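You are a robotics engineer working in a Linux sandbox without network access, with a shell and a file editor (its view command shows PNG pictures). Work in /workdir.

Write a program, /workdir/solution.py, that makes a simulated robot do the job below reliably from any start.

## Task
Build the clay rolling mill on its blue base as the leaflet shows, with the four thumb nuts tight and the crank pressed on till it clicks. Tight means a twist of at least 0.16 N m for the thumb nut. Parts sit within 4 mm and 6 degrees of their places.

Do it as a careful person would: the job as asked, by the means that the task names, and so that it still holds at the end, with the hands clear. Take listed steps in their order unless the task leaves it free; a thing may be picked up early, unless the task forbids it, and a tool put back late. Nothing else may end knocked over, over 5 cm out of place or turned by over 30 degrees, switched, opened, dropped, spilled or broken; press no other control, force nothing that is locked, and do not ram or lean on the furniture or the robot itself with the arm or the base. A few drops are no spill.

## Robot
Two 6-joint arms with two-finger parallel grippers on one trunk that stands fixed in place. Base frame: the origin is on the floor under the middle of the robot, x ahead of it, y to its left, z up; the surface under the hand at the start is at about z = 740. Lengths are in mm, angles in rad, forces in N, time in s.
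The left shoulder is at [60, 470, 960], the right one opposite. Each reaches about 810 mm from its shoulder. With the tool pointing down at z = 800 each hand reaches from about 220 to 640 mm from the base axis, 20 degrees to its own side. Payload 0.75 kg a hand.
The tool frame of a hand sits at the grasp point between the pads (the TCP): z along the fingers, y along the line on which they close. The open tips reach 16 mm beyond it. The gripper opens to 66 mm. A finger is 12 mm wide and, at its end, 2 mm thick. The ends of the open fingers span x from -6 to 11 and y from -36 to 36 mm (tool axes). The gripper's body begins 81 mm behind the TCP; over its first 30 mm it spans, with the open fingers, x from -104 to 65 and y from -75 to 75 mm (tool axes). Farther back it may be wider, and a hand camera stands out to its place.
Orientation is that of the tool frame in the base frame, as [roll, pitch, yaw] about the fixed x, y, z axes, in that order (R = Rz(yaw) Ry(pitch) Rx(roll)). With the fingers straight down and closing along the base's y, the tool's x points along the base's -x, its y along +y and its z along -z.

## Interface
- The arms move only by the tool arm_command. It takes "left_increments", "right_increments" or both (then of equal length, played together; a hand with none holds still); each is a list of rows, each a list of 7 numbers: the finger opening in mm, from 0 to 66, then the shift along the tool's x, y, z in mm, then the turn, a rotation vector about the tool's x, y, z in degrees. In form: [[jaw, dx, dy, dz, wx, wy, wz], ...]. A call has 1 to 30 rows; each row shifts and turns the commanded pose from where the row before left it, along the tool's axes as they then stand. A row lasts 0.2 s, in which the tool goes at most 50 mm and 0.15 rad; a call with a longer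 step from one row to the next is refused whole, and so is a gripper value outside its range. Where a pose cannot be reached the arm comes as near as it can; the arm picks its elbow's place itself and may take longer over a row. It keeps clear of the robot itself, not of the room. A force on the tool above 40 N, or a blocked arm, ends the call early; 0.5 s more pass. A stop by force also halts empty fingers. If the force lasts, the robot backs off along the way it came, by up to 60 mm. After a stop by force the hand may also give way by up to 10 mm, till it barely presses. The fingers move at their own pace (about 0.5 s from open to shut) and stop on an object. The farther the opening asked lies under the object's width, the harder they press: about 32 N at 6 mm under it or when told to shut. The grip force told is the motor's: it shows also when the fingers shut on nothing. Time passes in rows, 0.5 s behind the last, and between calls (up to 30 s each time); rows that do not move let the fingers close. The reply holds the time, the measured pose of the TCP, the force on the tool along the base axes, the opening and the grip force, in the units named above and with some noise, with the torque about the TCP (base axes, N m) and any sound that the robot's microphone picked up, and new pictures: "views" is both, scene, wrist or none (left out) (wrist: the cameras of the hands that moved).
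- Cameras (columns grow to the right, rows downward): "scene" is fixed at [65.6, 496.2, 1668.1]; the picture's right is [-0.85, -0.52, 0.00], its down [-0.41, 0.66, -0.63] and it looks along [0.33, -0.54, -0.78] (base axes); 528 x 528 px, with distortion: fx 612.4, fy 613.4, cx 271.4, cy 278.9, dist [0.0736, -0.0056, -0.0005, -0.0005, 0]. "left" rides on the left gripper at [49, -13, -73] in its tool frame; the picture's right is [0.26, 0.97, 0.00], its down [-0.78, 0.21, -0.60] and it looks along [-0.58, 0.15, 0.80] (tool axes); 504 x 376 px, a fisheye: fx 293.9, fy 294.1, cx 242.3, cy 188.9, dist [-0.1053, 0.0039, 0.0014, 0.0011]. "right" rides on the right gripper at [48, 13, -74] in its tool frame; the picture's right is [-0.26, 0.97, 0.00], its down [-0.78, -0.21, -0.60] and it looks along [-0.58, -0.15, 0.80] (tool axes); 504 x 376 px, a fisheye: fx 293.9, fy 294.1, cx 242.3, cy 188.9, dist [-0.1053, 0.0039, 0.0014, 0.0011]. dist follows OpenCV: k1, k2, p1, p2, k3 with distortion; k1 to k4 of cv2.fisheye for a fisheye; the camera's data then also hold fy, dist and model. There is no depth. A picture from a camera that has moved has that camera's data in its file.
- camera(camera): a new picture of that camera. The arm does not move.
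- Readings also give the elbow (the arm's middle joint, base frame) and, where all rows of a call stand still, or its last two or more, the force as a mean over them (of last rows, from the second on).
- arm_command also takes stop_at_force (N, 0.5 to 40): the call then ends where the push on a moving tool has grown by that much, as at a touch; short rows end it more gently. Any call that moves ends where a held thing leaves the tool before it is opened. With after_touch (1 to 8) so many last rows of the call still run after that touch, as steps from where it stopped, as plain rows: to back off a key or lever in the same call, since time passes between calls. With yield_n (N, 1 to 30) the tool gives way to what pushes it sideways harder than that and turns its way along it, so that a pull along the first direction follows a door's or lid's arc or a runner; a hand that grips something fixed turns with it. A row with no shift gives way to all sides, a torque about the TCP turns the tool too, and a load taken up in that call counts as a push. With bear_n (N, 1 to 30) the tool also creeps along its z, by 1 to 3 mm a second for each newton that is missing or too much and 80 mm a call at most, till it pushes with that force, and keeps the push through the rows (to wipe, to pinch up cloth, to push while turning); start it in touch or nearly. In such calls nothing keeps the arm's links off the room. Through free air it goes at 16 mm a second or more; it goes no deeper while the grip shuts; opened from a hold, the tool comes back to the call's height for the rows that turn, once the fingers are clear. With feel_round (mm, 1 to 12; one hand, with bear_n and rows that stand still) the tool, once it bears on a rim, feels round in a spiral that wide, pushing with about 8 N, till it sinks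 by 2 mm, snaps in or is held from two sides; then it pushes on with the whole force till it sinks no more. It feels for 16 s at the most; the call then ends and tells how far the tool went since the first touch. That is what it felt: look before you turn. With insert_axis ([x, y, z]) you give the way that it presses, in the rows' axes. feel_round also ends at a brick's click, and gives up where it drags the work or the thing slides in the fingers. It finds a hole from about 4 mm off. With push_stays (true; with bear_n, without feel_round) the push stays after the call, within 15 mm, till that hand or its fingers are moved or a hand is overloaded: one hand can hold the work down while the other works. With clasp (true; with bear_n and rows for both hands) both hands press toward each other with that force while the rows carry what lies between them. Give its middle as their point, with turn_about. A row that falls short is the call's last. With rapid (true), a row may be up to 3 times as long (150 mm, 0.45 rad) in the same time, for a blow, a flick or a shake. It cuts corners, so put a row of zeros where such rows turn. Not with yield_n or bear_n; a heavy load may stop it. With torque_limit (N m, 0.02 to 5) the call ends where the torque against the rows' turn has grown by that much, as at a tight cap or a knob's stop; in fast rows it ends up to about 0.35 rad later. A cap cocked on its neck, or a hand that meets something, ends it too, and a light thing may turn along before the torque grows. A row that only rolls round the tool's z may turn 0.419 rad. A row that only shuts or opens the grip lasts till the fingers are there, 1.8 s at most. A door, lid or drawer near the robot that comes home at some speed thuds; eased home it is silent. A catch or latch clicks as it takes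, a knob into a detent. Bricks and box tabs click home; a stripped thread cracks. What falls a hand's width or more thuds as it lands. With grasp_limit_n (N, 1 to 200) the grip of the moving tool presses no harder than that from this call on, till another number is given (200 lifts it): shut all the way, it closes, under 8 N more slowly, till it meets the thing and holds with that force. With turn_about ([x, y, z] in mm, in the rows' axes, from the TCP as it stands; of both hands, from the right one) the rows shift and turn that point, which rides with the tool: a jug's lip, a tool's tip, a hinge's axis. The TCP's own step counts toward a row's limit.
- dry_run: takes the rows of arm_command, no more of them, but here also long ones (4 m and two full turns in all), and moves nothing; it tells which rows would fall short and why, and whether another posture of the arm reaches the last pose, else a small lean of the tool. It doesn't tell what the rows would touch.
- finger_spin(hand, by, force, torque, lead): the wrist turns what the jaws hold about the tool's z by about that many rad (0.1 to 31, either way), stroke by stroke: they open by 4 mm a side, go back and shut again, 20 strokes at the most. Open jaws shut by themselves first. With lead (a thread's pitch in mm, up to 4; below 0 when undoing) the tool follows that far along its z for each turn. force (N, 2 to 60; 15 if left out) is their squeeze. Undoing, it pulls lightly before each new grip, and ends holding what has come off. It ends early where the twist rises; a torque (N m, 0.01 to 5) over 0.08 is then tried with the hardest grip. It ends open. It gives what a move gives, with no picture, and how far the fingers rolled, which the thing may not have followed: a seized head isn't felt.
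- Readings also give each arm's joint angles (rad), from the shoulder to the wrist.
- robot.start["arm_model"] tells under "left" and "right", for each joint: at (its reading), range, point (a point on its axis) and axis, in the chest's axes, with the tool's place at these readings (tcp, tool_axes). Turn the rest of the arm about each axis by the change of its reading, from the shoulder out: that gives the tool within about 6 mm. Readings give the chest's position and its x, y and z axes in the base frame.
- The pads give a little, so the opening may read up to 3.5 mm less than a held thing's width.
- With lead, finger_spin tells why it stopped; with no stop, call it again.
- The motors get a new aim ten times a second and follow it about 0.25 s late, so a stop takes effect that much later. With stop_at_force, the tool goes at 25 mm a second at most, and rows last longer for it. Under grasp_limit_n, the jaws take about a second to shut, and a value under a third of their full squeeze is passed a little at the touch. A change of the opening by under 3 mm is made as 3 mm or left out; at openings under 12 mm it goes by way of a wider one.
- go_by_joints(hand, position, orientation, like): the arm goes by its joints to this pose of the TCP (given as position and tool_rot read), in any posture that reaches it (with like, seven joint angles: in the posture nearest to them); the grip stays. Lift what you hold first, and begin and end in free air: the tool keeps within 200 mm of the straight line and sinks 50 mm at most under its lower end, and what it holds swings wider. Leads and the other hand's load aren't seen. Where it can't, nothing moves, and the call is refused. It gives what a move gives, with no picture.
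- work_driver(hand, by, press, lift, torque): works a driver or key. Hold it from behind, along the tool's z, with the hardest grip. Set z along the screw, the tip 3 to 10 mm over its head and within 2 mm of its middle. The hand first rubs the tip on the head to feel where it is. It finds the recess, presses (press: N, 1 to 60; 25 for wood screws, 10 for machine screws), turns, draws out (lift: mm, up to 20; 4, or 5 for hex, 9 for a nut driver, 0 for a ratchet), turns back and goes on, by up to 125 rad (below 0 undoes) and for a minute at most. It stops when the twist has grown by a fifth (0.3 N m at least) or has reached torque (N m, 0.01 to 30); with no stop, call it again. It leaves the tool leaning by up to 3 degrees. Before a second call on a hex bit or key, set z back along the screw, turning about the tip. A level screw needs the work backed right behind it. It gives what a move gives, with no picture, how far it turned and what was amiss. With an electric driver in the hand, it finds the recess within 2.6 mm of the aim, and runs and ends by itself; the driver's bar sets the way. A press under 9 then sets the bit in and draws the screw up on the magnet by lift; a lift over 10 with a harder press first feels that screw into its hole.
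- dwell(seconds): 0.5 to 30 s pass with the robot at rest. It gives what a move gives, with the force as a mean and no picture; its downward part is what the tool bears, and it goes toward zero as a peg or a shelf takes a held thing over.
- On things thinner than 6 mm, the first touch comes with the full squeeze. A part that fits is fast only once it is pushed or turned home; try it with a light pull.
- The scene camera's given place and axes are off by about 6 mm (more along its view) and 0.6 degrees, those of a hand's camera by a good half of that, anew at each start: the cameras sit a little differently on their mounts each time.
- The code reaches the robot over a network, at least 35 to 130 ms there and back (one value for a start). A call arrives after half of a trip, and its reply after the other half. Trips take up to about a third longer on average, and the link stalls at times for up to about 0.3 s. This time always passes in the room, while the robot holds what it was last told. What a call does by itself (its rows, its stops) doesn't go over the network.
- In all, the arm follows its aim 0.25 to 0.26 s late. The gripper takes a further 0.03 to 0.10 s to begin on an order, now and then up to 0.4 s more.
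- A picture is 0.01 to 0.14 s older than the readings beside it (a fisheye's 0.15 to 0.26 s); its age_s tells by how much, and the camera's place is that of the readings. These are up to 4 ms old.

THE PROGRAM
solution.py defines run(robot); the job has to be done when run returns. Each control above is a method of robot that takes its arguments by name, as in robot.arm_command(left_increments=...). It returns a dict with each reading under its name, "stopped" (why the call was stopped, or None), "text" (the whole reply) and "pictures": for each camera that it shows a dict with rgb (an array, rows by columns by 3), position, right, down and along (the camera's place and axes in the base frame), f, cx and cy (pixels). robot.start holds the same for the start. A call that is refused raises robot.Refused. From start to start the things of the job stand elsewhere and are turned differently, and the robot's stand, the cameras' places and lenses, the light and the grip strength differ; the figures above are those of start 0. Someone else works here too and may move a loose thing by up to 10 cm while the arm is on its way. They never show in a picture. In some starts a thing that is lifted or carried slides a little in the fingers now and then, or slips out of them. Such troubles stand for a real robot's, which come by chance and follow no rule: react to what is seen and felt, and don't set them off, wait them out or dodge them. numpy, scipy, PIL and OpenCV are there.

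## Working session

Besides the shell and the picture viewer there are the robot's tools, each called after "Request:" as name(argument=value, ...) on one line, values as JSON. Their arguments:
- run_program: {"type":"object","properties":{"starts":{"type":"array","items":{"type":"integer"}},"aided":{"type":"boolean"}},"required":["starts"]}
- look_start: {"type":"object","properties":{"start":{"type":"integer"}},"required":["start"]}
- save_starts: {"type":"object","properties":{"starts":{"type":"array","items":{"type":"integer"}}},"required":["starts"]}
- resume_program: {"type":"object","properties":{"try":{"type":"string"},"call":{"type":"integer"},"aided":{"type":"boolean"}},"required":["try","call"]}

Start 0 reads:
clock: 0.0
left_position: [370.7, 193.6, 1019.6]
left_tool_rot: [3.133, -0.009, 3.14]
left_contact_force: [-0.3, -0.2, 0.4]
left_torque: [-0.01, -0.04, 0.01]
left_finger_gap: 66.1
left_finger_force: 0.1
left_joint angles: [0.728, 0.206, 0.0, 1.44, 0.0, 1.51, 0.724]
left_elbow: [149.1, 390.9, 1241.9]
right_position: [327.4, -133.4, 1007.3]
right_tool_rot: [-3.133, -0.007, -3.14]
right_contact_force: [-0.3, -0.4, -0.3]
right_torque: [-0.04, 0.04, 0.0]
right_finger_gap: 66.1
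right_finger_force: 0.1
right_joint angles: [0.899, 0.255, 0.0, 1.41, 0.002, 1.489, 0.895]
right_elbow: [142.9, -366.1, 1235.1]
chest position: [0.0, 0.1, 960.1]
chest axes: [[1.0, 0.0, 0.0], [0.0, 1.0, 0.0], [0.0, 0.0, 1.0]]
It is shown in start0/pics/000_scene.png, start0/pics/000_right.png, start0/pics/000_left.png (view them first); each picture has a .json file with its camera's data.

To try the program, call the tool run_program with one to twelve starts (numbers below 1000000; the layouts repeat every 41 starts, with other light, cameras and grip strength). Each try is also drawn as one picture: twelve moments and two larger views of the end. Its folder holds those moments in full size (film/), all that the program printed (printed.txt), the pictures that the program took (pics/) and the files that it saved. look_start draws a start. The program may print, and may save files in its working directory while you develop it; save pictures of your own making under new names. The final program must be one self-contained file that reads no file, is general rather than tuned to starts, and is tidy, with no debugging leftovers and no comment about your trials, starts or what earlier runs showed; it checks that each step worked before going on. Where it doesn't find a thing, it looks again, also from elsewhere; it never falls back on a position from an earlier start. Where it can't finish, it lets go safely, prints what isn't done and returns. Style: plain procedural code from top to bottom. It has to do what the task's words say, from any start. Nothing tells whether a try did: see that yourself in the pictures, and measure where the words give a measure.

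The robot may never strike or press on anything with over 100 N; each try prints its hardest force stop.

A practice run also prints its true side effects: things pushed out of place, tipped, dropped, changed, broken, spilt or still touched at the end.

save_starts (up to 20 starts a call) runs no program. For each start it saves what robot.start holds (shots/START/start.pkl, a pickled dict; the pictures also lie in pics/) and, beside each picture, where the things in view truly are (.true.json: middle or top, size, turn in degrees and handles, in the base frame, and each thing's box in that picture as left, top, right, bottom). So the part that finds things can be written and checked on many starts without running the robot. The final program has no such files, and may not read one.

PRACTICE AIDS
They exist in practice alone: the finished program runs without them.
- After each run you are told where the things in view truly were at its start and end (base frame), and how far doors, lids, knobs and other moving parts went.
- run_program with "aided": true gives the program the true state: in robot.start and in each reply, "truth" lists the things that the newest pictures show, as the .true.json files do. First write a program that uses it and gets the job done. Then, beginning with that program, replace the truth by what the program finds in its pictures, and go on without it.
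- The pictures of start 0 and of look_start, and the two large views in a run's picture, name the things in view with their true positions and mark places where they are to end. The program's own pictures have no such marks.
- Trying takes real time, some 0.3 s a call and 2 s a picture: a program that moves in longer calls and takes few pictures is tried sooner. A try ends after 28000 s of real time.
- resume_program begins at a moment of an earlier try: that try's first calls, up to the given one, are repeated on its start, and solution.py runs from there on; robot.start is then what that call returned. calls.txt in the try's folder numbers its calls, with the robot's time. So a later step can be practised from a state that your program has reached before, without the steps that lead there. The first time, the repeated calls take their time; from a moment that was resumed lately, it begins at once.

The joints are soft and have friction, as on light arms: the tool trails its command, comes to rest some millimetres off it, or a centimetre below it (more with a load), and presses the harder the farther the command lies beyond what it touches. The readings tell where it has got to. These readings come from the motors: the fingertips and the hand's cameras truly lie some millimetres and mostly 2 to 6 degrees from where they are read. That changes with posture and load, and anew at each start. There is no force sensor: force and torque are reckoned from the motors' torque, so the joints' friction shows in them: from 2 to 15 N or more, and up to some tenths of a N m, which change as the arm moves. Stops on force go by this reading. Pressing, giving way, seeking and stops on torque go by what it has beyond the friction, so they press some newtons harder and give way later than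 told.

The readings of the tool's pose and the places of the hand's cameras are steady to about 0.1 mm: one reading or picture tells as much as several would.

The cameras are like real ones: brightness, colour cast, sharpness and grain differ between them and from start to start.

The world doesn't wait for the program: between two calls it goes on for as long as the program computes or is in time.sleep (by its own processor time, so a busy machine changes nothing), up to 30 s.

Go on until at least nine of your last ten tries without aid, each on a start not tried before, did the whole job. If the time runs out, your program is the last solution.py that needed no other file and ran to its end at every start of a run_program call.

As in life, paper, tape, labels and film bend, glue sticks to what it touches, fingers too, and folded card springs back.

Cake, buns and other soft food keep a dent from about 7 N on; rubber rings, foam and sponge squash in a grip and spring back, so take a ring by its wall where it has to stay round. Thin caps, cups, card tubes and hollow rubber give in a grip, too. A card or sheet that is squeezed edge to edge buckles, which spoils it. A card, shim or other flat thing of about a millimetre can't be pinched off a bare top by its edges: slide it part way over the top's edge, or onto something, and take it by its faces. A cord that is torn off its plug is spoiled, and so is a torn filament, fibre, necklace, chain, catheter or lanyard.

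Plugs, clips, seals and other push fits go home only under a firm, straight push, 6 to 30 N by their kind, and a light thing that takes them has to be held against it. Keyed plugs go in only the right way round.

```bash
cd /workdir; ls -laR . | head -50; cat start0/pics/*.json; nproc; python3 -c "import cv2, scipy, numpy; print(cv2.__version__, scipy.__version__, numpy.__version__)"
```

```text
.:
total 16
drwxr-xr-x  4 agent agent 4096 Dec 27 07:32 .
drwxr-xr-x 22 root  root  4096 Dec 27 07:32 ..
drwxr-xr-x  2 agent agent 4096 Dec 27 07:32 pics
drwxr-xr-x  3 agent agent 4096 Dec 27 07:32 start0

./pics:
total 8
drwxr-xr-x 2 agent agent 4096 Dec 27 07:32 .
drwxr-xr-x 4 agent agent 4096 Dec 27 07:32 ..

./start0:
total 12
drwxr-xr-x 3 agent agent 4096 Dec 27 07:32 .
drwxr-xr-x 4 agent agent 4096 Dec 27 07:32 ..
drwxr-xr-x 2 agent agent 4096 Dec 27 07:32 pics

./start0/pics:
total 1024
drwxr-xr-x 2 agent agent   4096 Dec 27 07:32 .
drwxr-xr-x 3 agent agent   4096 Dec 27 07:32 ..
-rw-r--r-- 1 agent agent    270 Jan  1  1970 000_left.json
-rw-r--r-- 1 agent agent 269679 Jan  1  1970 000_left.png
-rw-r--r-- 1 agent agent    274 Jan  1  1970 000_right.json
-rw-r--r-- 1 agent agent 312384 Jan  1  1970 000_right.png
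-rw-r--r-- 1 agent agent    274 Jan  1  1970 000_scene.json
-rw-r--r-- 1 agent agent 442074 Jan  1  1970 000_scene.png
{"position": [322.2, 179.3, 1092.7], "right": [-0.2528, 0.9675, 0.0109], "down": [0.7824, 0.1978, 0.5905], "along": [0.5692, 0.1577, -0.807], "f": 293.9, "cx": 242.3, "cy": 188.9, "fy": 294.1, "dist": [-0.1053, 0.0039, 0.0014, 0.0011], "model": "fisheye", "age_s": 0.22}{"position": [279.4, -119.3, 1081.7], "right": [0.2562, 0.9666, -0.0101], "down": [0.7806, -0.2008, 0.5918], "along": [0.5701, -0.1596, -0.806], "f": 293.9, "cx": 242.3, "cy": 188.9, "fy": 294.1, "dist": [-0.1053, 0.0039, 0.0014, 0.0011], "model": "fisheye", "age_s": 0.222}{"position": [65.6, 496.2, 1668.1], "right": [-0.8525, -0.5228, 0.0], "down": [-0.4055, 0.6613, -0.631], "along": [0.3299, -0.5379, -0.7758], "f": 612.4, "cx": 271.4, "cy": 278.9, "fy": 613.4, "dist": [0.0736, -0.0056, -0.0005, -0.0005, 0], "model": "radial", "age_s": 0.09}2
4.12.0 1.16.1 2.3.5
```

View /workdir/start0/pics/000_scene.png

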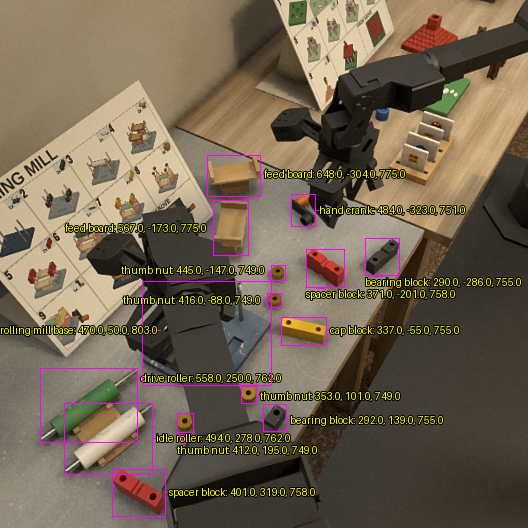

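View /workdir/start0/pics/000_left.png

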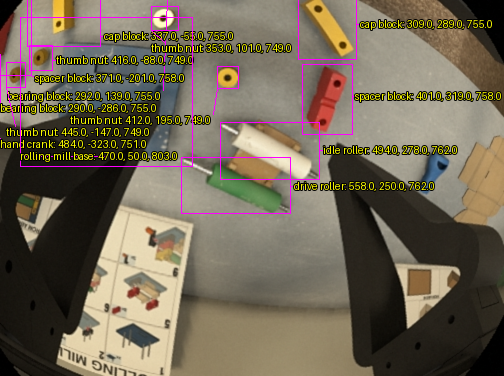

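View /workdir/start0/pics/000_right.png

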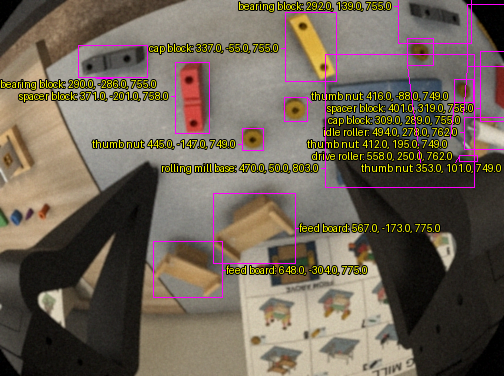

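Request:
save_starts(starts=[0,1,2,3,4,5,6,7,8,9,10,11,12,13,14,15,16,17,18,19])

```text
shots/0: start.pkl, pics/000_scene.true.json, pics/000_right.true.json, pics/000_left.true.json
shots/1: start.pkl, pics/000_scene.true.json, pics/000_right.true.json, pics/000_left.true.json
shots/2: start.pkl, pics/000_scene.true.json, pics/000_right.true.json, pics/000_left.true.json
shots/3: start.pkl, pics/000_scene.true.json, pics/000_right.true.json, pics/000_left.true.json
shots/4: start.pkl, pics/000_scene.true.json, pics/000_right.true.json, pics/000_left.true.json
shots/5: start.pkl, pics/000_scene.true.json, pics/000_right.true.json, pics/000_left.true.json
shots/6: start.pkl, pics/000_scene.true.json, pics/000_right.true.json, pics/000_left.true.json
shots/7: start.pkl, pics/000_scene.true.json, pics/000_right.true.json, pics/000_left.true.json
shots/8: start.pkl, pics/000_scene.true.json, pics/000_right.true.json, pics/000_left.true.json
shots/9: start.pkl, pics/000_scene.true.json, pics/000_right.true.json, pics/000_left.true.json
shots/10: start.pkl, pics/000_scene.true.json, pics/000_right.true.json, pics/000_left.true.json
shots/11: start.pkl, pics/000_scene.true.json, pics/000_right.true.json, pics/000_left.true.json
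shots/12: start.pkl, pics/000_scene.true.json, pics/000_right.true.json, pics/000_left.true.json
shots/13: start.pkl, pics/000_scene.true.json, pics/000_right.true.json, pics/000_left.true.json
shots/14: start.pkl, pics/000_scene.true.json, pics/000_right.true.json, pics/000_left.true.json
shots/15: start.pkl, pics/000_scene.true.json, pics/000_right.true.json, pics/000_left.true.json
shots/16: start.pkl, pics/000_scene.true.json, pics/000_right.true.json, pics/000_left.true.json
shots/17: start.pkl, pics/000_scene.true.json, pics/000_right.true.json, pics/000_left.true.json
shots/18: start.pkl, pics/000_scene.true.json, pics/000_right.true.json, pics/000_left.true.json
shots/19: start.pkl, pics/000_scene.true.json, pics/000_right.true.json, pics/000_left.true.json
```

Request:
look_start(start=1)

```text
clock: 0.0
left_position: [334.3, 116.0, 987.5]
left_tool_rot: [3.131, -0.009, 3.14]
left_contact_force: [-0.6, -0.8, 0.4]
left_torque: [0.03, 0.01, 0.02]
left_finger_gap: 66.1
left_finger_force: 0.0
left_joint angles: [0.911, 0.326, 0.0, 1.37, 0.002, 1.457, 0.909]
left_elbow: [153.9, 349.0, 1224.8]
right_position: [369.8, -195.2, 986.2]
right_tool_rot: [-3.133, -0.008, -3.14]
right_contact_force: [-0.2, -0.5, 0.3]
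right_torque: [0.04, 0.01, -0.03]
right_finger_gap: 66.1
right_finger_force: 0.0
right_joint angles: [0.726, 0.213, 0.0, 1.539, 0.0, 1.401, 0.723]
right_elbow: [151.0, -388.9, 1241.0]
chest position: [-0.0, 0.2, 959.9]
chest axes: [[1.0, 0.0, 0.0], [0.0, 1.0, 0.0], [0.0, 0.0, 1.0]]
pictures: runs/002_start1/pics/000_scene.png, runs/002_start1/pics/000_right.png, runs/002_start1/pics/000_left.png
```

```bash
cd /workdir; ls shots/0 shots/0/pics; cat shots/0/pics/000_scene.true.json; echo; python3 -c "
import pickle
d=pickle.load(open('shots/0/start.pkl','rb'))
for k,v in d.items():
    if k=='pictures':
        for c,p in v.items(): print(c,{a:(b if a!='rgb' else b.shape) for a,b in p.items()})
    else: print(k,repr(v))
"
```

```text
shots/0:
pics
start.pkl

shots/0/pics:
000_left.json
000_left.png
000_left.true.json
000_right.json
000_right.png
000_right.true.json
000_scene.json
000_scene.png
000_scene.true.json
{"time_s": 0.0, "things": [{"name": "bearing block", "centre": [292.0, 139.0, 755.0], "size": [20.0, 78.0, 30.0], "yaw": 178.0, "tilt": 0, "foot_top_z": [740.0, 770.0], "box": [263, 404, 286, 431]}, {"name": "bearing block", "centre": [290.0, -286.0, 755.0], "size": [20.0, 78.0, 30.0], "yaw": 168.0, "tilt": 0, "foot_top_z": [740.0, 770.0], "box": [365, 238, 399, 275]}, {"name": "spacer block", "centre": [401.0, 319.0, 758.0], "size": [20.0, 78.0, 37.0], "yaw": -88.0, "tilt": 0, "foot_top_z": [740.0, 777.0], "box": [112, 469, 165, 516]}, {"name": "spacer block", "centre": [371.0, -201.0, 758.0], "size": [20.0, 78.0, 37.0], "yaw": 78.0, "tilt": 0, "foot_top_z": [740.0, 777.0], "box": [306, 249, 344, 287]}, {"name": "cap block", "centre": [309.0, 289.0, 755.0], "size": [20.0, 78.0, 30.0], "yaw": 143.0, "tilt": 0, "foot_top_z": [740.0, 770.0]}, {"name": "cap block",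 "centre": [337.0, -55.0, 755.0], "size": [20.0, 78.0, 30.0], "yaw": 106.0, "tilt": 0, "foot_top_z": [740.0, 770.0], "box": [281, 317, 326, 345]}, {"name": "idle roller", "centre": [494.0, 278.0, 762.0], "size": [32.0, 32.0, 156.0], "yaw": 165.0, "tilt": 90, "foot_top_z": [745.0, 779.0], "box": [64, 403, 152, 474]}, {"name": "drive roller", "centre": [558.0, 250.0, 762.0], "size": [32.0, 32.0, 176.0], "yaw": 164.0, "tilt": 90, "foot_top_z": [745.0, 779.0], "box": [40, 368, 137, 442]}, {"name": "feed board", "centre": [567.0, -173.0, 775.0], "size": [104.0, 52.0, 70.0], "yaw": -64.0, "tilt": 0, "foot_top_z": [740.0, 810.0], "box": [213, 200, 248, 255]}, {"name": "feed board", "centre": [648.0, -304.0, 775.0], "size": [104.0, 52.0, 70.0], "yaw": -137.0, "tilt": 0, "foot_top_z": [740.0, 810.0], "box": [207, 155, 260, 196]}, {"name": "thumb nut", "centre": [416.0, -88.0, 749.0], "size": [26.0, 26.0, 18.0], "yaw": 15.0, "tilt": 0, "foot_top_z": [740.0, 758.0], "box": [267, 293, 281, 307]}, {"name": "thumb nut", "centre": [353.0, 101.0, 749.0], "size": [26.0, 26.0, 18.0], "yaw": -135.0, "tilt": 0, "foot_top_z": [740.0, 758.0], "box": [241, 386, 256, 403]}, {"name": "thumb nut", "centre": [412.0, 195.0, 749.0], "size": [26.0, 26.0, 18.0], "yaw": -102.0, "tilt": 0, "foot_top_z": [740.0, 758.0], "box": [177, 413, 193, 432]}, {"name": "thumb nut", "centre": [445.0, -147.0, 749.0], "size": [26.0, 26.0, 18.0], "yaw": 15.0, "tilt": 0, "foot_top_z": [740.0, 758.0], "box": [271, 265, 285, 280]}, {"name": "hand crank", "centre": [484.0, -323.0, 751.0], "size": [67.0, 22.0, 54.0], "yaw": -16.0, "tilt": 90, "foot_top_z": [740.0, 762.0], "box": [291, 194, 315, 226]}, {"name": "rolling mill base", "centre": [470.0, 50.0, 803.0], "size": [180.0, 150.0, 126.0], "yaw": -90.0, "tilt": 0, "foot_top_z":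 [740.0, 866.0], "box": [142, 281, 271, 385]}]}
stopped None
text 'clock: 0.0\nleft_position: [370.7, 193.6, 1019.6]\nleft_tool_rot: [3.133, -0.009, 3.14]\nleft_contact_force: [-0.3, -0.2, 0.4]\nleft_torque: [-0.01, -0.04, 0.01]\nleft_finger_gap: 66.1\nleft_finger_force: 0.1\nleft_joint angles: [0.728, 0.206, 0.0, 1.44, 0.0, 1.51, 0.724]\nleft_elbow: [149.1, 390.9, 1241.9]\nright_position: [327.4, -133.4, 1007.3]\nright_tool_rot: [-3.133, -0.007, -3.14]\nright_contact_force: [-0.3, -0.4, -0.3]\nright_torque: [-0.04, 0.04, 0.0]\nright_finger_gap: 66.1\nright_finger_force: 0.1\nright_joint angles: [0.899, 0.255, 0.0, 1.41, 0.002, 1.489, 0.895]\nright_elbow: [142.9, -366.1, 1235.1]\nchest position: [0.0, 0.1, 960.1]\nchest axes: [[1.0, 0.0, 0.0], [0.0, 1.0, 0.0], [0.0, 0.0, 1.0]]'
clock 0.0
left_position [370.7, 193.6, 1019.6]
left_tool_rot [3.133, -0.009, 3.14]
left_contact_force [-0.3, -0.2, 0.4]
left_torque [-0.01, -0.04, 0.01]
left_finger_gap 66.1
left_finger_force 0.1
left_joint angles [0.728, 0.206, 0.0, 1.44, 0.0, 1.51, 0.724]
left_elbow [149.1, 390.9, 1241.9]
right_position [327.4, -133.4, 1007.3]
right_tool_rot [-3.133, -0.007, -3.14]
right_contact_force [-0.3, -0.4, -0.3]
right_torque [-0.04, 0.04, 0.0]
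right_finger_gap 66.1
right_finger_force 0.1
right_joint angles [0.899, 0.255, 0.0, 1.41, 0.002, 1.489, 0.895]
right_elbow [142.9, -366.1, 1235.1]
chest position [0.0, 0.1, 960.1]
chest axes [[1.0, 0.0, 0.0], [0.0, 1.0, 0.0], [0.0, 0.0, 1.0]]
scene {'position': array([  65.6,  496.2, 1668.1]), 'right': array([-0.8525, -0.5228,  0.    ]), 'down': array([-0.4055,  0.6613, -0.631 ]), 'along': array([ 0.3299, -0.5379, -0.7758]), 'f': 612.4, 'cx': 271.4, 'cy': 278.9, 'fy': 613.4, 'dist': array([ 0.0736, -0.0056, -0.0005, -0.0005,  0.    ]), 'model': 'radial', 'age_s': 0.09, 'rgb': (528, 528, 3)}
right {'position': array([ 279.4, -119.3, 1081.7]), 'right': array([ 0.2562,  0.9666, -0.0101]), 'down': array([ 0.7806, -0.2008,  0.5918]), 'along': array([ 0.5701, -0.1596, -0.806 ]), 'f': 293.9, 'cx': 242.3, 'cy': 188.9, 'fy': 294.1, 'dist': array([-0.1053,  0.0039,  0.0014,  0.0011]), 'model': 'fisheye', 'age_s': 0.222, 'rgb': (376, 504, 3)}
left {'position': array([ 322.2,  179.3, 1092.7]), 'right': array([-0.2528,  0.9675,  0.0109]), 'down': array([0.7824, 0.1978, 0.5905]), 'along': array([ 0.5692,  0.1577, -0.807 ]), 'f': 293.9, 'cx': 242.3, 'cy': 188.9, 'fy': 294.1, 'dist': array([-0.1053,  0.0039,  0.0014,  0.0011]), 'model': 'fisheye', 'age_s': 0.22, 'rgb': (376, 504, 3)}
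arm_model {'left': {'at': [0.72728, 0.20525, 0.0, 1.44025, 0.0, 1.50884, 0.72518], 'range': [[-3.05433, 3.05433], [-1.81514, 1.22173], [0.0, 0.0], [0.03491, 3.10669], [-3.05433, 3.05433], [-1.8326, 2.19911], [-3.05433, 3.05433]], 'point': [[60.0, 470.0, -48.0], [60.0, 470.0, 0.0], [60.0, 470.0, 0.0], [149.2, 390.6, 281.6], [298.2, 258.0, 266.7], [372.7, 191.7, 259.2], [371.7, 192.6, 154.5]], 'axis': [[0.0, 0.0, -1.0], [0.6648, 0.747, 0.0], [0.0, 0.0, 0.0], [0.6648, 0.747, 0.0], [-0.7449, 0.663, 0.0745], [0.6648, 0.747, 0.0001], [0.0094, -0.0085, 0.9999]], 'slides': [False, False, False, False, False, False, False], 'tcp': [370.9, 193.4, 59.5], 'tool_axes': [[-1.0, 0.0013, 0.0086], [0.0013, 1.0, 0.0085], [-0.0086, 0.0085, -0.9999]]}, 'right': {'at': [0.8985, 0.25517, 0.0, 1.40953, 0.00105, 1.48842, 0.89588], 'range': [[-3.05433, 3.05433], [-1.81514, 1.22173], [0.0, 0.0], [0.03491, 3.10669], [-3.05433, 3.05433], [-1.8326, 2.19911], [-3.05433, 3.05433]], 'point': [[60.0, -470.0, -48.1], [60.0, -470.0, 0.0], [60.0, -470.0, 0.0], [143.0, -365.7, 275.3], [267.0, -209.9, 256.5], [329.0, -132.0, 247.2], [328.2, -132.8, 142.4]], 'axis': [[0.0, 0.0, 1.0], [-0.7824, 0.6227, 0.0], [0.0, 0.0, 0.0], [-0.7824, 0.6227, 0.0], [0.62, 0.779, -0.0937], [-0.7824, 0.6228, 0.001], [-0.0079, -0.0083, -0.9999]], 'slides': [False, False, False, False, False, False, False], 'tcp': [327.5, -133.6, 47.4], 'tool_axes': [[-1.0, -0.0018, 0.0071], [-0.0018, 1.0, -0.0083], [-0.0071, -0.0083, -0.9999]]}}
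```

View /workdir/runs/002_start1/pics/000_scene.png

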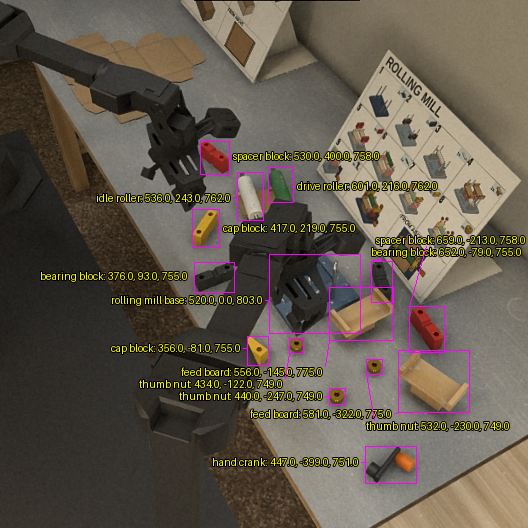

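Request:
save_starts(starts=[20,21,22,23,24,25,26,27,28,29,30,31,32,33,34,35,36,37,38,39])

```text
shots/20: start.pkl, pics/000_scene.true.json, pics/000_right.true.json, pics/000_left.true.json
shots/21: start.pkl, pics/000_scene.true.json, pics/000_right.true.json, pics/000_left.true.json
shots/22: start.pkl, pics/000_scene.true.json, pics/000_right.true.json, pics/000_left.true.json
shots/23: start.pkl, pics/000_scene.true.json, pics/000_right.true.json, pics/000_left.true.json
shots/24: start.pkl, pics/000_scene.true.json, pics/000_right.true.json, pics/000_left.true.json
shots/25: start.pkl, pics/000_scene.true.json, pics/000_right.true.json, pics/000_left.true.json
shots/26: start.pkl, pics/000_scene.true.json, pics/000_right.true.json, pics/000_left.true.json
shots/27: start.pkl, pics/000_scene.true.json, pics/000_right.true.json, pics/000_left.true.json
shots/28: start.pkl, pics/000_scene.true.json, pics/000_right.true.json, pics/000_left.true.json
shots/29: start.pkl, pics/000_scene.true.json, pics/000_right.true.json, pics/000_left.true.json
shots/30: start.pkl, pics/000_scene.true.json, pics/000_right.true.json, pics/000_left.true.json
shots/31: start.pkl, pics/000_scene.true.json, pics/000_right.true.json, pics/000_left.true.json
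shots/32: start.pkl, pics/000_scene.true.json, pics/000_right.true.json, pics/000_left.true.json
shots/33: start.pkl, pics/000_scene.true.json, pics/000_right.true.json, pics/000_left.true.json
shots/34: start.pkl, pics/000_scene.true.json, pics/000_right.true.json, pics/000_left.true.json
shots/35: start.pkl, pics/000_scene.true.json, pics/000_right.true.json, pics/000_left.true.json
shots/36: start.pkl, pics/000_scene.true.json, pics/000_right.true.json, pics/000_left.true.json
shots/37: start.pkl, pics/000_scene.true.json, pics/000_right.true.json, pics/000_left.true.json
shots/38: start.pkl, pics/000_scene.true.json, pics/000_right.true.json, pics/000_left.true.json
shots/39: start.pkl, pics/000_scene.true.json, pics/000_right.true.json, pics/000_left.true.json
```

```bash
cd /workdir; cat > stats.py <<'E'
import json,pickle,glob,numpy as np
for s in range(40):
    try: d=pickle.load(open(f'shots/{s}/start.pkl','rb'))
    except: continue
    T={}
    for c in ['scene','left','right']:
        for t in json.load(open(f'shots/{s}/pics/000_{c}.true.json'))['things']:
            T[(t['name'],tuple(t['centre']))]=t
    print('==',s,len(T),d['pictures']['scene']['position'],d['chest position'],d['left_position'],d['right_position'], d['arm_model']['left']['point'][1])
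    if s<8:
      for k,t in sorted(T.items()): print('   ',t['name'],t['centre'],t['size'],t['yaw'],t['tilt'],t['foot_top_z'])
    else:
      for k,t in sorted(T.items()):
        if 'base' in t['name']: print('   ',t['name'],t['centre'],t['size'],t['yaw'],t['tilt'],t['foot_top_z'])
E
python3 stats.py
```

```text
== 0 16 [  65.6  496.2 1668.1] [0.0, 0.1, 960.1] [370.7, 193.6, 1019.6] [327.4, -133.4, 1007.3] [60.0, 470.0, 0.0]
    bearing block [290.0, -286.0, 755.0] [20.0, 78.0, 30.0] 168.0 0 [740.0, 770.0]
    bearing block [292.0, 139.0, 755.0] [20.0, 78.0, 30.0] 178.0 0 [740.0, 770.0]
    cap block [309.0, 289.0, 755.0] [20.0, 78.0, 30.0] 143.0 0 [740.0, 770.0]
    cap block [337.0, -55.0, 755.0] [20.0, 78.0, 30.0] 106.0 0 [740.0, 770.0]
    drive roller [558.0, 250.0, 762.0] [32.0, 32.0, 176.0] 164.0 90 [745.0, 779.0]
    feed board [567.0, -173.0, 775.0] [104.0, 52.0, 70.0] -64.0 0 [740.0, 810.0]
    feed board [648.0, -304.0, 775.0] [104.0, 52.0, 70.0] -137.0 0 [740.0, 810.0]
    hand crank [484.0, -323.0, 751.0] [67.0, 22.0, 54.0] -16.0 90 [740.0, 762.0]
    idle roller [494.0, 278.0, 762.0] [32.0, 32.0, 156.0] 165.0 90 [745.0, 779.0]
    rolling mill base [470.0, 50.0, 803.0] [180.0, 150.0, 126.0] -90.0 0 [740.0, 866.0]
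    spacer block [371.0, -201.0, 758.0] [20.0, 78.0, 37.0] 78.0 0 [740.0, 777.0]
    spacer block [401.0, 319.0, 758.0] [20.0, 78.0, 37.0] -88.0 0 [740.0, 777.0]
    thumb nut [353.0, 101.0, 749.0] [26.0, 26.0, 18.0] -135.0 0 [740.0, 758.0]
    thumb nut [412.0, 195.0, 749.0] [26.0, 26.0, 18.0] -102.0 0 [740.0, 758.0]
    thumb nut [416.0, -88.0, 749.0] [26.0, 26.0, 18.0] 15.0 0 [740.0, 758.0]
    thumb nut [445.0, -147.0, 749.0] [26.0, 26.0, 18.0] 15.0 0 [740.0, 758.0]
== 1 16 [  30.3 -746.3 1872.4] [-0.0, 0.2, 959.9] [334.3, 116.0, 987.5] [369.8, -195.2, 986.2] [60.0, 470.0, 0.0]
    bearing block [376.0, 93.0, 755.0] [20.0, 78.0, 30.0] -92.0 0 [740.0, 770.0]
    bearing block [652.0, -79.0, 755.0] [20.0, 78.0, 30.0] -22.0 0 [740.0, 770.0]
    cap block [356.0, -81.0, 755.0] [20.0, 78.0, 30.0] -161.0 0 [740.0, 770.0]
    cap block [417.0, 219.0, 755.0] [20.0, 78.0, 30.0] -53.0 0 [740.0, 770.0]
    drive roller [601.0, 216.0, 762.0] [32.0, 32.0, 176.0] 164.0 90 [745.0, 779.0]
    feed board [556.0, -145.0, 775.0] [104.0, 52.0, 70.0] 2.0 0 [740.0, 810.0]
    feed board [581.0, -322.0, 775.0] [104.0, 52.0, 70.0] 108.0 0 [740.0, 810.0]
    hand crank [447.0, -399.0, 751.0] [67.0, 22.0, 54.0] 21.0 90 [740.0, 762.0]
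    idle roller [536.0, 243.0, 762.0] [32.0, 32.0, 156.0] 165.0 90 [745.0, 779.0]
    rolling mill base [520.0, 0.0, 803.0] [180.0, 150.0, 126.0] -90.0 0 [740.0, 866.0]
    spacer block [530.0, 400.0, 758.0] [20.0, 78.0, 37.0] 12.0 0 [740.0, 777.0]
    spacer block [659.0, -213.0, 758.0] [20.0, 78.0, 37.0] -5.0 0 [740.0, 777.0]
    thumb nut [393.0, 28.0, 749.0] [26.0, 26.0, 18.0] 160.0 0 [740.0, 758.0]
    thumb nut [434.0, -122.0, 749.0] [26.0, 26.0, 18.0] -6.0 0 [740.0, 758.0]
    thumb nut [440.0, -247.0, 749.0] [26.0, 26.0, 18.0] 66.0 0 [740.0, 758.0]
    thumb nut [532.0, -230.0, 749.0] [26.0, 26.0, 18.0] 8.0 0 [740.0, 758.0]
== 2 16 [ -25.   831.7 1814.1] [-0.2, -0.2, 959.9] [275.4, 91.2, 1056.5] [388.6, -153.1, 980.9] [60.0, 470.0, 0.0]
    bearing block [363.0, -92.0, 755.0] [20.0, 78.0, 30.0] -58.0 0 [740.0, 770.0]
    bearing block [381.0, 233.0, 755.0] [20.0, 78.0, 30.0] -150.0 0 [740.0, 770.0]
    cap block [299.0, 376.0, 755.0] [20.0, 78.0, 30.0] -29.0 0 [740.0, 770.0]
    cap block [437.0, -144.0, 755.0] [20.0, 78.0, 30.0] 3.0 0 [740.0, 770.0]
    drive roller [527.0, 246.0, 762.0] [32.0, 32.0, 176.0] -176.0 90 [745.0, 779.0]
    feed board [541.0, -126.0, 775.0] [104.0, 52.0, 70.0] -59.0 0 [740.0, 810.0]
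    feed board [557.0, -287.0, 775.0] [104.0, 52.0, 70.0] -37.0 0 [740.0, 810.0]
    hand crank [394.0, -242.0, 751.0] [67.0, 22.0, 54.0] -6.0 90 [740.0, 762.0]
    idle roller [456.0, 250.0, 762.0] [32.0, 32.0, 156.0] -175.0 90 [745.0, 779.0]
    rolling mill base [470.0, 50.0, 803.0] [180.0, 150.0, 126.0] -90.0 0 [740.0, 866.0]
    spacer block [351.0, -419.0, 758.0] [20.0, 78.0, 37.0] 27.0 0 [740.0, 777.0]
    spacer block [458.0, 404.0, 758.0] [20.0, 78.0, 37.0] 99.0 0 [740.0, 777.0]
    thumb nut [294.0, 160.0, 749.0] [26.0, 26.0, 18.0] -81.0 0 [740.0, 758.0]
    thumb nut [351.0, 82.0, 749.0] [26.0, 26.0, 18.0] 15.0 0 [740.0, 758.0]
    thumb nut [600.0, 232.0, 749.0] [26.0, 26.0, 18.0] -98.0 0 [740.0, 758.0]
    thumb nut [628.0, 84.0, 749.0] [26.0, 26.0, 18.0] -87.0 0 [740.0, 758.0]
== 3 16 [ 229.6 -588.2 1592.9] [0.1, 0.1, 960.3] [282.2, 68.4, 1072.4] [262.4, -122.5, 1080.1] [60.0, 470.0, 0.0]
    bearing block [343.0, 196.0, 755.0] [20.0, 78.0, 30.0] 79.0 0 [740.0, 770.0]
    bearing block [502.0, -350.0, 755.0] [20.0, 78.0, 30.0] -118.0 0 [740.0, 770.0]
    cap block [595.0, 278.0, 755.0] [20.0, 78.0, 30.0] -174.0 0 [740.0, 770.0]
    cap block [613.0, -50.0, 755.0] [20.0, 78.0, 30.0] -168.0 0 [740.0, 770.0]
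    drive roller [513.0, 298.0, 762.0] [32.0, 32.0, 176.0] 167.0 90 [745.0, 779.0]
    feed board [508.0, -138.0, 775.0] [104.0, 52.0, 70.0] -62.0 0 [740.0, 810.0]
    feed board [543.0, -276.0, 775.0] [104.0, 52.0, 70.0] 0.0 0 [740.0, 810.0]
    hand crank [399.0, -293.0, 751.0] [67.0, 22.0, 54.0] -24.0 90 [740.0, 762.0]
    idle roller [447.0, 323.0, 762.0] [32.0, 32.0, 156.0] 168.0 90 [745.0, 779.0]
    rolling mill base [470.0, 50.0, 803.0] [180.0, 150.0, 126.0] -90.0 0 [740.0, 866.0]
    spacer block [315.0, -320.0, 758.0] [20.0, 78.0, 37.0] -13.0 0 [740.0, 777.0]
    spacer block [343.0, 381.0, 758.0] [20.0, 78.0, 37.0] 32.0 0 [740.0, 777.0]
    thumb nut [310.0, -31.0, 749.0] [26.0, 26.0, 18.0] -45.0 0 [740.0, 758.0]
    thumb nut [342.0, 281.0, 749.0] [26.0, 26.0, 18.0] -83.0 0 [740.0, 758.0]
    thumb nut [396.0, -181.0, 749.0] [26.0, 26.0, 18.0] 81.0 0 [740.0, 758.0]
    thumb nut [400.0, -82.0, 749.0] [26.0, 26.0, 18.0] 127.0 0 [740.0, 758.0]
== 4 16 [ 251.5  699.  1396. ] [-0.0, 0.1, 960.0] [336.4, 111.0, 1023.3] [326.6, -136.7, 996.6] [60.0, 470.0, 0.0]
    bearing block [536.0, -314.0, 755.0] [20.0, 78.0, 30.0] 14.0 0 [740.0, 770.0]
    bearing block [611.0, 293.0, 755.0] [20.0, 78.0, 30.0] 155.0 0 [740.0, 770.0]
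    cap block [328.0, -37.0, 755.0] [20.0, 78.0, 30.0] 14.0 0 [740.0, 770.0]
    cap block [328.0, 174.0, 755.0] [20.0, 78.0, 30.0] 22.0 0 [740.0, 770.0]
    drive roller [533.0, 247.0, 762.0] [32.0, 32.0, 176.0] -177.0 90 [745.0, 779.0]
    feed board [438.0, -238.0, 775.0] [104.0, 52.0, 70.0] -7.0 0 [740.0, 810.0]
    feed board [504.0, -131.0, 775.0] [104.0, 52.0, 70.0] -168.0 0 [740.0, 810.0]
    hand crank [371.0, -328.0, 751.0] [67.0, 22.0, 54.0] 16.0 90 [740.0, 762.0]
    idle roller [462.0, 252.0, 762.0] [32.0, 32.0, 156.0] -176.0 90 [745.0, 779.0]
    rolling mill base [470.0, 50.0, 803.0] [180.0, 150.0, 126.0] -90.0 0 [740.0, 866.0]
    spacer block [325.0, 270.0, 758.0] [20.0, 78.0, 37.0] -30.0 0 [740.0, 777.0]
    spacer block [612.0, -202.0, 758.0] [20.0, 78.0, 37.0] -173.0 0 [740.0, 777.0]
    thumb nut [319.0, -173.0, 749.0] [26.0, 26.0, 18.0] -158.0 0 [740.0, 758.0]
    thumb nut [322.0, 344.0, 749.0] [26.0, 26.0, 18.0] 112.0 0 [740.0, 758.0]
    thumb nut [386.0, -75.0, 749.0] [26.0, 26.0, 18.0] -104.0 0 [740.0, 758.0]
    thumb nut [590.0, -42.0, 749.0] [26.0, 26.0, 18.0] -132.0 0 [740.0, 758.0]
== 5 16 [ 229.3 -755.2 1432. ] [-0.1, 0.0, 960.0] [338.2, 103.9, 990.8] [362.1, -209.7, 993.0] [60.0, 470.0, 0.0]
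    bearing block [438.0, -204.0, 755.0] [20.0, 78.0, 30.0] -105.0 0 [740.0, 770.0]
    bearing block [438.0, 186.0, 755.0] [20.0, 78.0, 30.0] -103.0 0 [740.0, 770.0]
    cap block [336.0, -249.0, 755.0] [20.0, 78.0, 30.0] -8.0 0 [740.0, 770.0]
    cap block [418.0, 366.0, 755.0] [20.0, 78.0, 30.0] 157.0 0 [740.0, 770.0]
    drive roller [602.0, 196.0, 762.0] [32.0, 32.0, 176.0] -180.0 90 [745.0, 779.0]
    feed board [570.0, -294.0, 775.0] [104.0, 52.0, 70.0] -89.0 0 [740.0, 810.0]
    feed board [580.0, -169.0, 775.0] [104.0, 52.0, 70.0] 27.0 0 [740.0, 810.0]
    hand crank [449.0, -303.0, 751.0] [67.0, 22.0, 54.0] -18.0 90 [740.0, 762.0]
    idle roller [532.0, 205.0, 762.0] [32.0, 32.0, 156.0] -179.0 90 [745.0, 779.0]
    rolling mill base [520.0, 0.0, 803.0] [180.0, 150.0, 126.0] -90.0 0 [740.0, 866.0]
    spacer block [437.0, 268.0, 758.0] [20.0, 78.0, 37.0] 87.0 0 [740.0, 777.0]
    spacer block [598.0, -394.0, 758.0] [20.0, 78.0, 37.0] -71.0 0 [740.0, 777.0]
    thumb nut [344.0, 85.0, 749.0] [26.0, 26.0, 18.0] -152.0 0 [740.0, 758.0]
    thumb nut [351.0, -135.0, 749.0] [26.0, 26.0, 18.0] 52.0 0 [740.0, 758.0]
    thumb nut [369.0, 24.0, 749.0] [26.0, 26.0, 18.0] 42.0 0 [740.0, 758.0]
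    thumb nut [412.0, -46.0, 749.0] [26.0, 26.0, 18.0] 79.0 0 [740.0, 758.0]
== 6 16 [ 165.3  720.6 1414.3] [-0.0, 0.1, 960.0] [331.6, 126.2, 1040.1] [315.6, -160.5, 1041.7] [60.0, 470.0, 0.0]
    bearing block [347.0, 190.0, 755.0] [20.0, 78.0, 30.0] 60.0 0 [740.0, 770.0]
    bearing block [372.0, -405.0, 755.0] [20.0, 78.0, 30.0] 50.0 0 [740.0, 770.0]
    cap block [352.0, -98.0, 755.0] [20.0, 78.0, 30.0] -27.0 0 [740.0, 770.0]
    cap block [401.0, 405.0, 755.0] [20.0, 78.0, 30.0] 76.0 0 [740.0, 770.0]
    drive roller [534.0, 257.0, 762.0] [32.0, 32.0, 176.0] 180.0 90 [745.0, 779.0]
    feed board [565.0, -97.0, 775.0] [104.0, 52.0, 70.0] 165.0 0 [740.0, 810.0]
    feed board [594.0, -252.0, 775.0] [104.0, 52.0, 70.0] -12.0 0 [740.0, 810.0]
    hand crank [534.0, -344.0, 751.0] [67.0, 22.0, 54.0] 21.0 90 [740.0, 762.0]
    idle roller [464.0, 267.0, 762.0] [32.0, 32.0, 156.0] -179.0 90 [745.0, 779.0]
    rolling mill base [470.0, 50.0, 803.0] [180.0, 150.0, 126.0] -90.0 0 [740.0, 866.0]
    spacer block [374.0, 293.0, 758.0] [20.0, 78.0, 37.0] -154.0 0 [740.0, 777.0]
    spacer block [499.0, -184.0, 758.0] [20.0, 78.0, 37.0] 98.0 0 [740.0, 777.0]
    thumb nut [298.0, 10.0, 749.0] [26.0, 26.0, 18.0] -1.0 0 [740.0, 758.0]
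    thumb nut [305.0, -208.0, 749.0] [26.0, 26.0, 18.0] -32.0 0 [740.0, 758.0]
    thumb nut [622.0, 67.0, 749.0] [26.0, 26.0, 18.0] -4.0 0 [740.0, 758.0]
    thumb nut [632.0, 140.0, 749.0] [26.0, 26.0, 18.0] -88.0 0 [740.0, 758.0]
== 7 16 [-234.7 -771.1 2180.2] [0.0, 0.1, 960.0] [348.5, 231.8, 1075.0] [348.8, -61.5, 1010.8] [60.0, 470.0, 0.0]
    bearing block [318.0, -195.0, 755.0] [20.0, 78.0, 30.0] 156.0 0 [740.0, 770.0]
    bearing block [354.0, 306.0, 755.0] [20.0, 78.0, 30.0] 4.0 0 [740.0, 770.0]
    cap block [353.0, 412.0, 755.0] [20.0, 78.0, 30.0] -112.0 0 [740.0, 770.0]
    cap block [373.0, -30.0, 755.0] [20.0, 78.0, 30.0] -171.0 0 [740.0, 770.0]
    drive roller [531.0, 379.0, 762.0] [32.0, 32.0, 176.0] 174.0 90 [745.0, 779.0]
    feed board [547.0, -45.0, 775.0] [104.0, 52.0, 70.0] -7.0 0 [740.0, 810.0]
    feed board [618.0, -178.0, 775.0] [104.0, 52.0, 70.0] -31.0 0 [740.0, 810.0]
    hand crank [449.0, -202.0, 751.0] [67.0, 22.0, 54.0] -22.0 90 [740.0, 762.0]
    idle roller [462.0, 396.0, 762.0] [32.0, 32.0, 156.0] 175.0 90 [745.0, 779.0]
    rolling mill base [470.0, 150.0, 803.0] [180.0, 150.0, 126.0] -90.0 0 [740.0, 866.0]
    spacer block [377.0, 487.0, 758.0] [20.0, 78.0, 37.0] 86.0 0 [740.0, 777.0]
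    spacer block [524.0, -172.0, 758.0] [20.0, 78.0, 37.0] 9.0 0 [740.0, 777.0]
    thumb nut [300.0, 111.0, 749.0] [26.0, 26.0, 18.0] 129.0 0 [740.0, 758.0]
    thumb nut [326.0, 191.0, 749.0] [26.0, 26.0, 18.0] 45.0 0 [740.0, 758.0]
    thumb nut [586.0, 257.0, 749.0] [26.0, 26.0, 18.0] 103.0 0 [740.0, 758.0]
    thumb nut [599.0, 94.0, 749.0] [26.0, 26.0, 18.0] -74.0 0 [740.0, 758.0]
== 8 16 [ 178.   679.2 1426.8] [-0.2, -0.0, 960.1] [280.0, 76.5, 1053.1] [366.4, -201.6, 1032.1] [60.0, 470.0, 0.0]
    rolling mill base [470.0, -50.0, 803.0] [180.0, 150.0, 126.0] -90.0 0 [740.0, 866.0]
== 9 16 [-455.9 -831.5 2066.7] [0.2, 0.1, 959.8] [343.3, 85.7, 992.8] [398.6, -233.5, 995.1] [60.0, 470.0, 0.0]
    rolling mill base [470.0, -50.0, 803.0] [180.0, 150.0, 126.0] -90.0 0 [740.0, 866.0]
== 10 16 [  66.9  777.4 1398.4] [0.1, -0.0, 959.9] [338.5, 103.6, 1050.4] [333.3, -120.0, 1006.6] [60.0, 470.0, 0.0]
    rolling mill base [470.0, 50.0, 803.0] [180.0, 150.0, 126.0] -90.0 0 [740.0, 866.0]
== 11 16 [ 103.5  428.4 1623.2] [-0.1, 0.1, 960.0] [367.4, 199.2, 996.2] [278.7, -81.0, 1045.2] [60.0, 470.0, 0.0]
    rolling mill base [470.0, 50.0, 803.0] [180.0, 150.0, 126.0] -90.0 0 [740.0, 866.0]
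== 12 16 [ 131.  -642.3 1431. ] [-0.2, 0.0, 960.0] [332.1, 122.9, 998.6] [261.8, -124.5, 1074.9] [60.0, 470.0, 0.0]
    rolling mill base [470.0, 50.0, 803.0] [180.0, 150.0, 126.0] -90.0 0 [740.0, 866.0]
== 13 16 [ -56.9  373.2 1579.1] [-0.1, 0.2, 960.0] [369.1, 254.4, 985.1] [332.7, -120.6, 1005.2] [60.0, 470.0, 0.0]
== 14 16 [ -197.1 -1009.   2212.5] [0.1, -0.0, 960.1] [276.6, 86.8, 1073.5] [349.4, -229.8, 1010.2] [60.0, 470.0, 0.0]
    rolling mill base [470.0, -50.0, 803.0] [180.0, 150.0, 126.0] -90.0 0 [740.0, 866.0]
== 15 16 [ 288.4  795.  1376.1] [0.1, 0.0, 960.1] [378.7, 177.4, 980.3] [378.7, -176.5, 984.9] [60.0, 470.0, 0.0]
== 16 16 [  79.8 -927.2 1661.7] [-0.1, -0.1, 960.0] [318.9, 153.9, 1029.9] [271.3, -103.2, 1062.7] [60.0, 470.0, 0.0]
    rolling mill base [470.0, 50.0, 803.0] [180.0, 150.0, 126.0] -90.0 0 [740.0, 866.0]
== 17 16 [ 145.5  745.4 1462.6] [0.0, 0.2, 959.8] [274.2, 94.5, 1080.6] [328.1, -133.3, 1035.1] [60.0, 470.0, 0.0]
    rolling mill base [470.0, 50.0, 803.0] [180.0, 150.0, 126.0] -90.0 0 [740.0, 866.0]
== 18 16 [ 198.1  810.3 1414.5] [0.1, 0.1, 960.1] [333.3, 118.8, 999.5] [331.4, -125.0, 1053.8] [60.0, 470.0, 0.0]
    rolling mill base [470.0, 50.0, 803.0] [180.0, 150.0, 126.0] -90.0 0 [740.0, 866.0]
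== 19 16 [ 136.8  799.  1412.3] [-0.1, 0.1, 960.1] [382.3, 170.2, 992.9] [317.7, -155.7, 1039.0] [60.0, 470.0, 0.0]
    rolling mill base [470.0, 50.0, 803.0] [180.0, 150.0, 126.0] -90.0 0 [740.0, 866.0]
== 20 16 [-184.8 -506.3 1370.1] [0.0, -0.0, 959.9] [345.2, 80.1, 1018.0] [352.6, -225.2, 1043.2] [60.0, 470.0, 0.0]
    rolling mill base [470.0, 50.0, 803.0] [180.0, 150.0, 126.0] -90.0 0 [740.0, 866.0]
== 21 16 [ 146.5  932.1 1360.4] [-0.1, 0.0, 960.1] [351.6, 270.4, 990.6] [351.3, -34.1, 954.8] [60.0, 470.0, 0.0]
    rolling mill base [470.0, 150.0, 803.0] [180.0, 150.0, 126.0] -90.0 0 [740.0, 866.0]
== 22 16 [ 177.8  696.4 1519. ] [-0.1, 0.1, 959.8] [285.5, 54.5, 1065.1] [429.4, -277.6, 1006.0] [60.0, 470.0, 0.0]
    rolling mill base [470.0, 0.0, 803.0] [180.0, 150.0, 126.0] -90.0 0 [740.0, 866.0]
== 23 16 [ 197.3 -748.5 1347.1] [-0.0, 0.0, 959.8] [385.7, 162.3, 981.6] [340.8, -95.8, 1010.6] [60.0, 470.0, 0.0]
    rolling mill base [470.0, 50.0, 803.0] [180.0, 150.0, 126.0] -90.0 0 [740.0, 866.0]
== 24 16 [-250.9  935.6 2254.8] [0.0, 0.0, 960.1] [410.0, 277.2, 1056.3] [342.7, -89.5, 1036.7] [60.0, 470.0, 0.0]
== 25 16 [ 237.   732.8 1478.3] [0.2, 0.1, 960.1] [336.7, 110.7, 1003.8] [368.6, -197.7, 1037.0] [60.0, 470.0, 0.0]
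    rolling mill base [470.0, 50.0, 803.0] [180.0, 150.0, 126.0] -90.0 0 [740.0, 866.0]
== 26 16 [ -40.1  568.1 1950.8] [-0.1, -0.1, 960.0] [325.3, 140.6, 1006.9] [319.3, -154.1, 1036.2] [60.0, 470.0, 0.0]
    rolling mill base [520.0, 50.0, 803.0] [180.0, 150.0, 126.0] -90.0 0 [740.0, 866.0]
== 27 16 [  87.2 -711.9 1854.9] [-0.1, 0.2, 960.3] [309.6, 172.2, 1070.4] [321.9, -147.5, 1046.2] [60.0, 470.0, 0.0]
    rolling mill base [470.0, 50.0, 803.0] [180.0, 150.0, 126.0] -90.0 0 [740.0, 866.0]
== 28 16 [  12.4 -618.9 1958.5] [0.0, 0.1, 960.1] [347.8, 64.8, 1003.1] [424.6, -315.0, 1016.0] [60.0, 470.0, 0.0]
    rolling mill base [520.0, 0.0, 803.0] [180.0, 150.0, 126.0] -90.0 0 [740.0, 866.0]
== 29 16 [-615.  -931.4 1877.1] [0.1, -0.1, 959.9] [336.5, 110.1, 1015.8] [384.1, -163.6, 981.4] [60.0, 470.0, 0.0]
    rolling mill base [470.0, 50.0, 803.0] [180.0, 150.0, 126.0] -90.0 0 [740.0, 866.0]
== 30 16 [-426.8  941.4 2038. ] [0.0, 0.1, 959.8] [350.4, 51.5, 991.2] [418.1, -301.6, 1029.3] [60.0, 470.0, 0.0]
== 31 16 [-339.2  951.5 1984.3] [-0.3, 0.0, 960.1] [353.3, 18.5, 955.1] [411.4, -356.3, 1078.3] [60.0, 470.0, 0.0]
    rolling mill base [470.0, -50.0, 803.0] [180.0, 150.0, 126.0] -90.0 0 [740.0, 866.0]
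== 32 16 [  73. -812. 1466.] [0.0, 0.3, 959.9] [273.1, 99.1, 1079.3] [318.3, -155.6, 1045.4] [60.0, 470.0, 0.0]
    rolling mill base [470.0, -100.0, 803.0] [180.0, 150.0, 126.0] -90.0 0 [740.0, 866.0]
== 33 16 [ -108.1 -1259.3  1969.1] [0.1, 0.0, 960.0] [347.6, 67.2, 991.5] [342.8, -240.0, 1065.5] [60.0, 470.0, 0.0]
    rolling mill base [520.0, -50.0, 803.0] [180.0, 150.0, 126.0] -90.0 0 [740.0, 866.0]
== 34 16 [-467.3  978.9 1887. ] [0.0, 0.1, 960.0] [344.6, 80.9, 1004.6] [317.1, -157.9, 1032.5] [60.0, 470.0, 0.0]
    rolling mill base [470.0, -50.0, 803.0] [180.0, 150.0, 126.0] -90.0 0 [740.0, 866.0]
== 35 16 [  67.3  871.8 1380.3] [-0.2, 0.0, 959.8] [364.6, 204.8, 1000.4] [329.5, -129.5, 1006.2] [60.0, 470.0, 0.0]
    rolling mill base [420.0, 100.0, 803.0] [180.0, 150.0, 126.0] -90.0 0 [740.0, 866.0]
== 36 16 [  97.8  496.8 1646.5] [-0.0, -0.2, 960.0] [328.1, 133.0, 988.7] [340.9, -94.5, 989.4] [60.0, 470.0, 0.0]
    rolling mill base [470.0, 50.0, 803.0] [180.0, 150.0, 126.0] -90.0 0 [740.0, 866.0]
== 37 16 [  97.  -988.9 1545.4] [-0.1, 0.1, 960.2] [333.4, 120.8, 1008.8] [364.9, -204.6, 1005.8] [60.0, 470.0, 0.0]
    rolling mill base [470.0, 50.0, 803.0] [180.0, 150.0, 126.0] -90.0 0 [740.0, 866.0]
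== 38 16 [ 126.4  681.5 1965.4] [-0.1, 0.0, 960.2] [324.9, 141.2, 1039.9] [400.7, -262.5, 1007.4] [60.0, 470.0, 0.0]
    rolling mill base [520.0, 0.0, 803.0] [180.0, 150.0, 126.0] -90.0 0 [740.0, 866.0]
== 39 16 [-165.3  485.  1450.6] [0.1, -0.1, 960.0] [471.0, 294.8, 980.2] [341.8, -90.9, 1024.4] [60.0, 470.0, 0.0]
```

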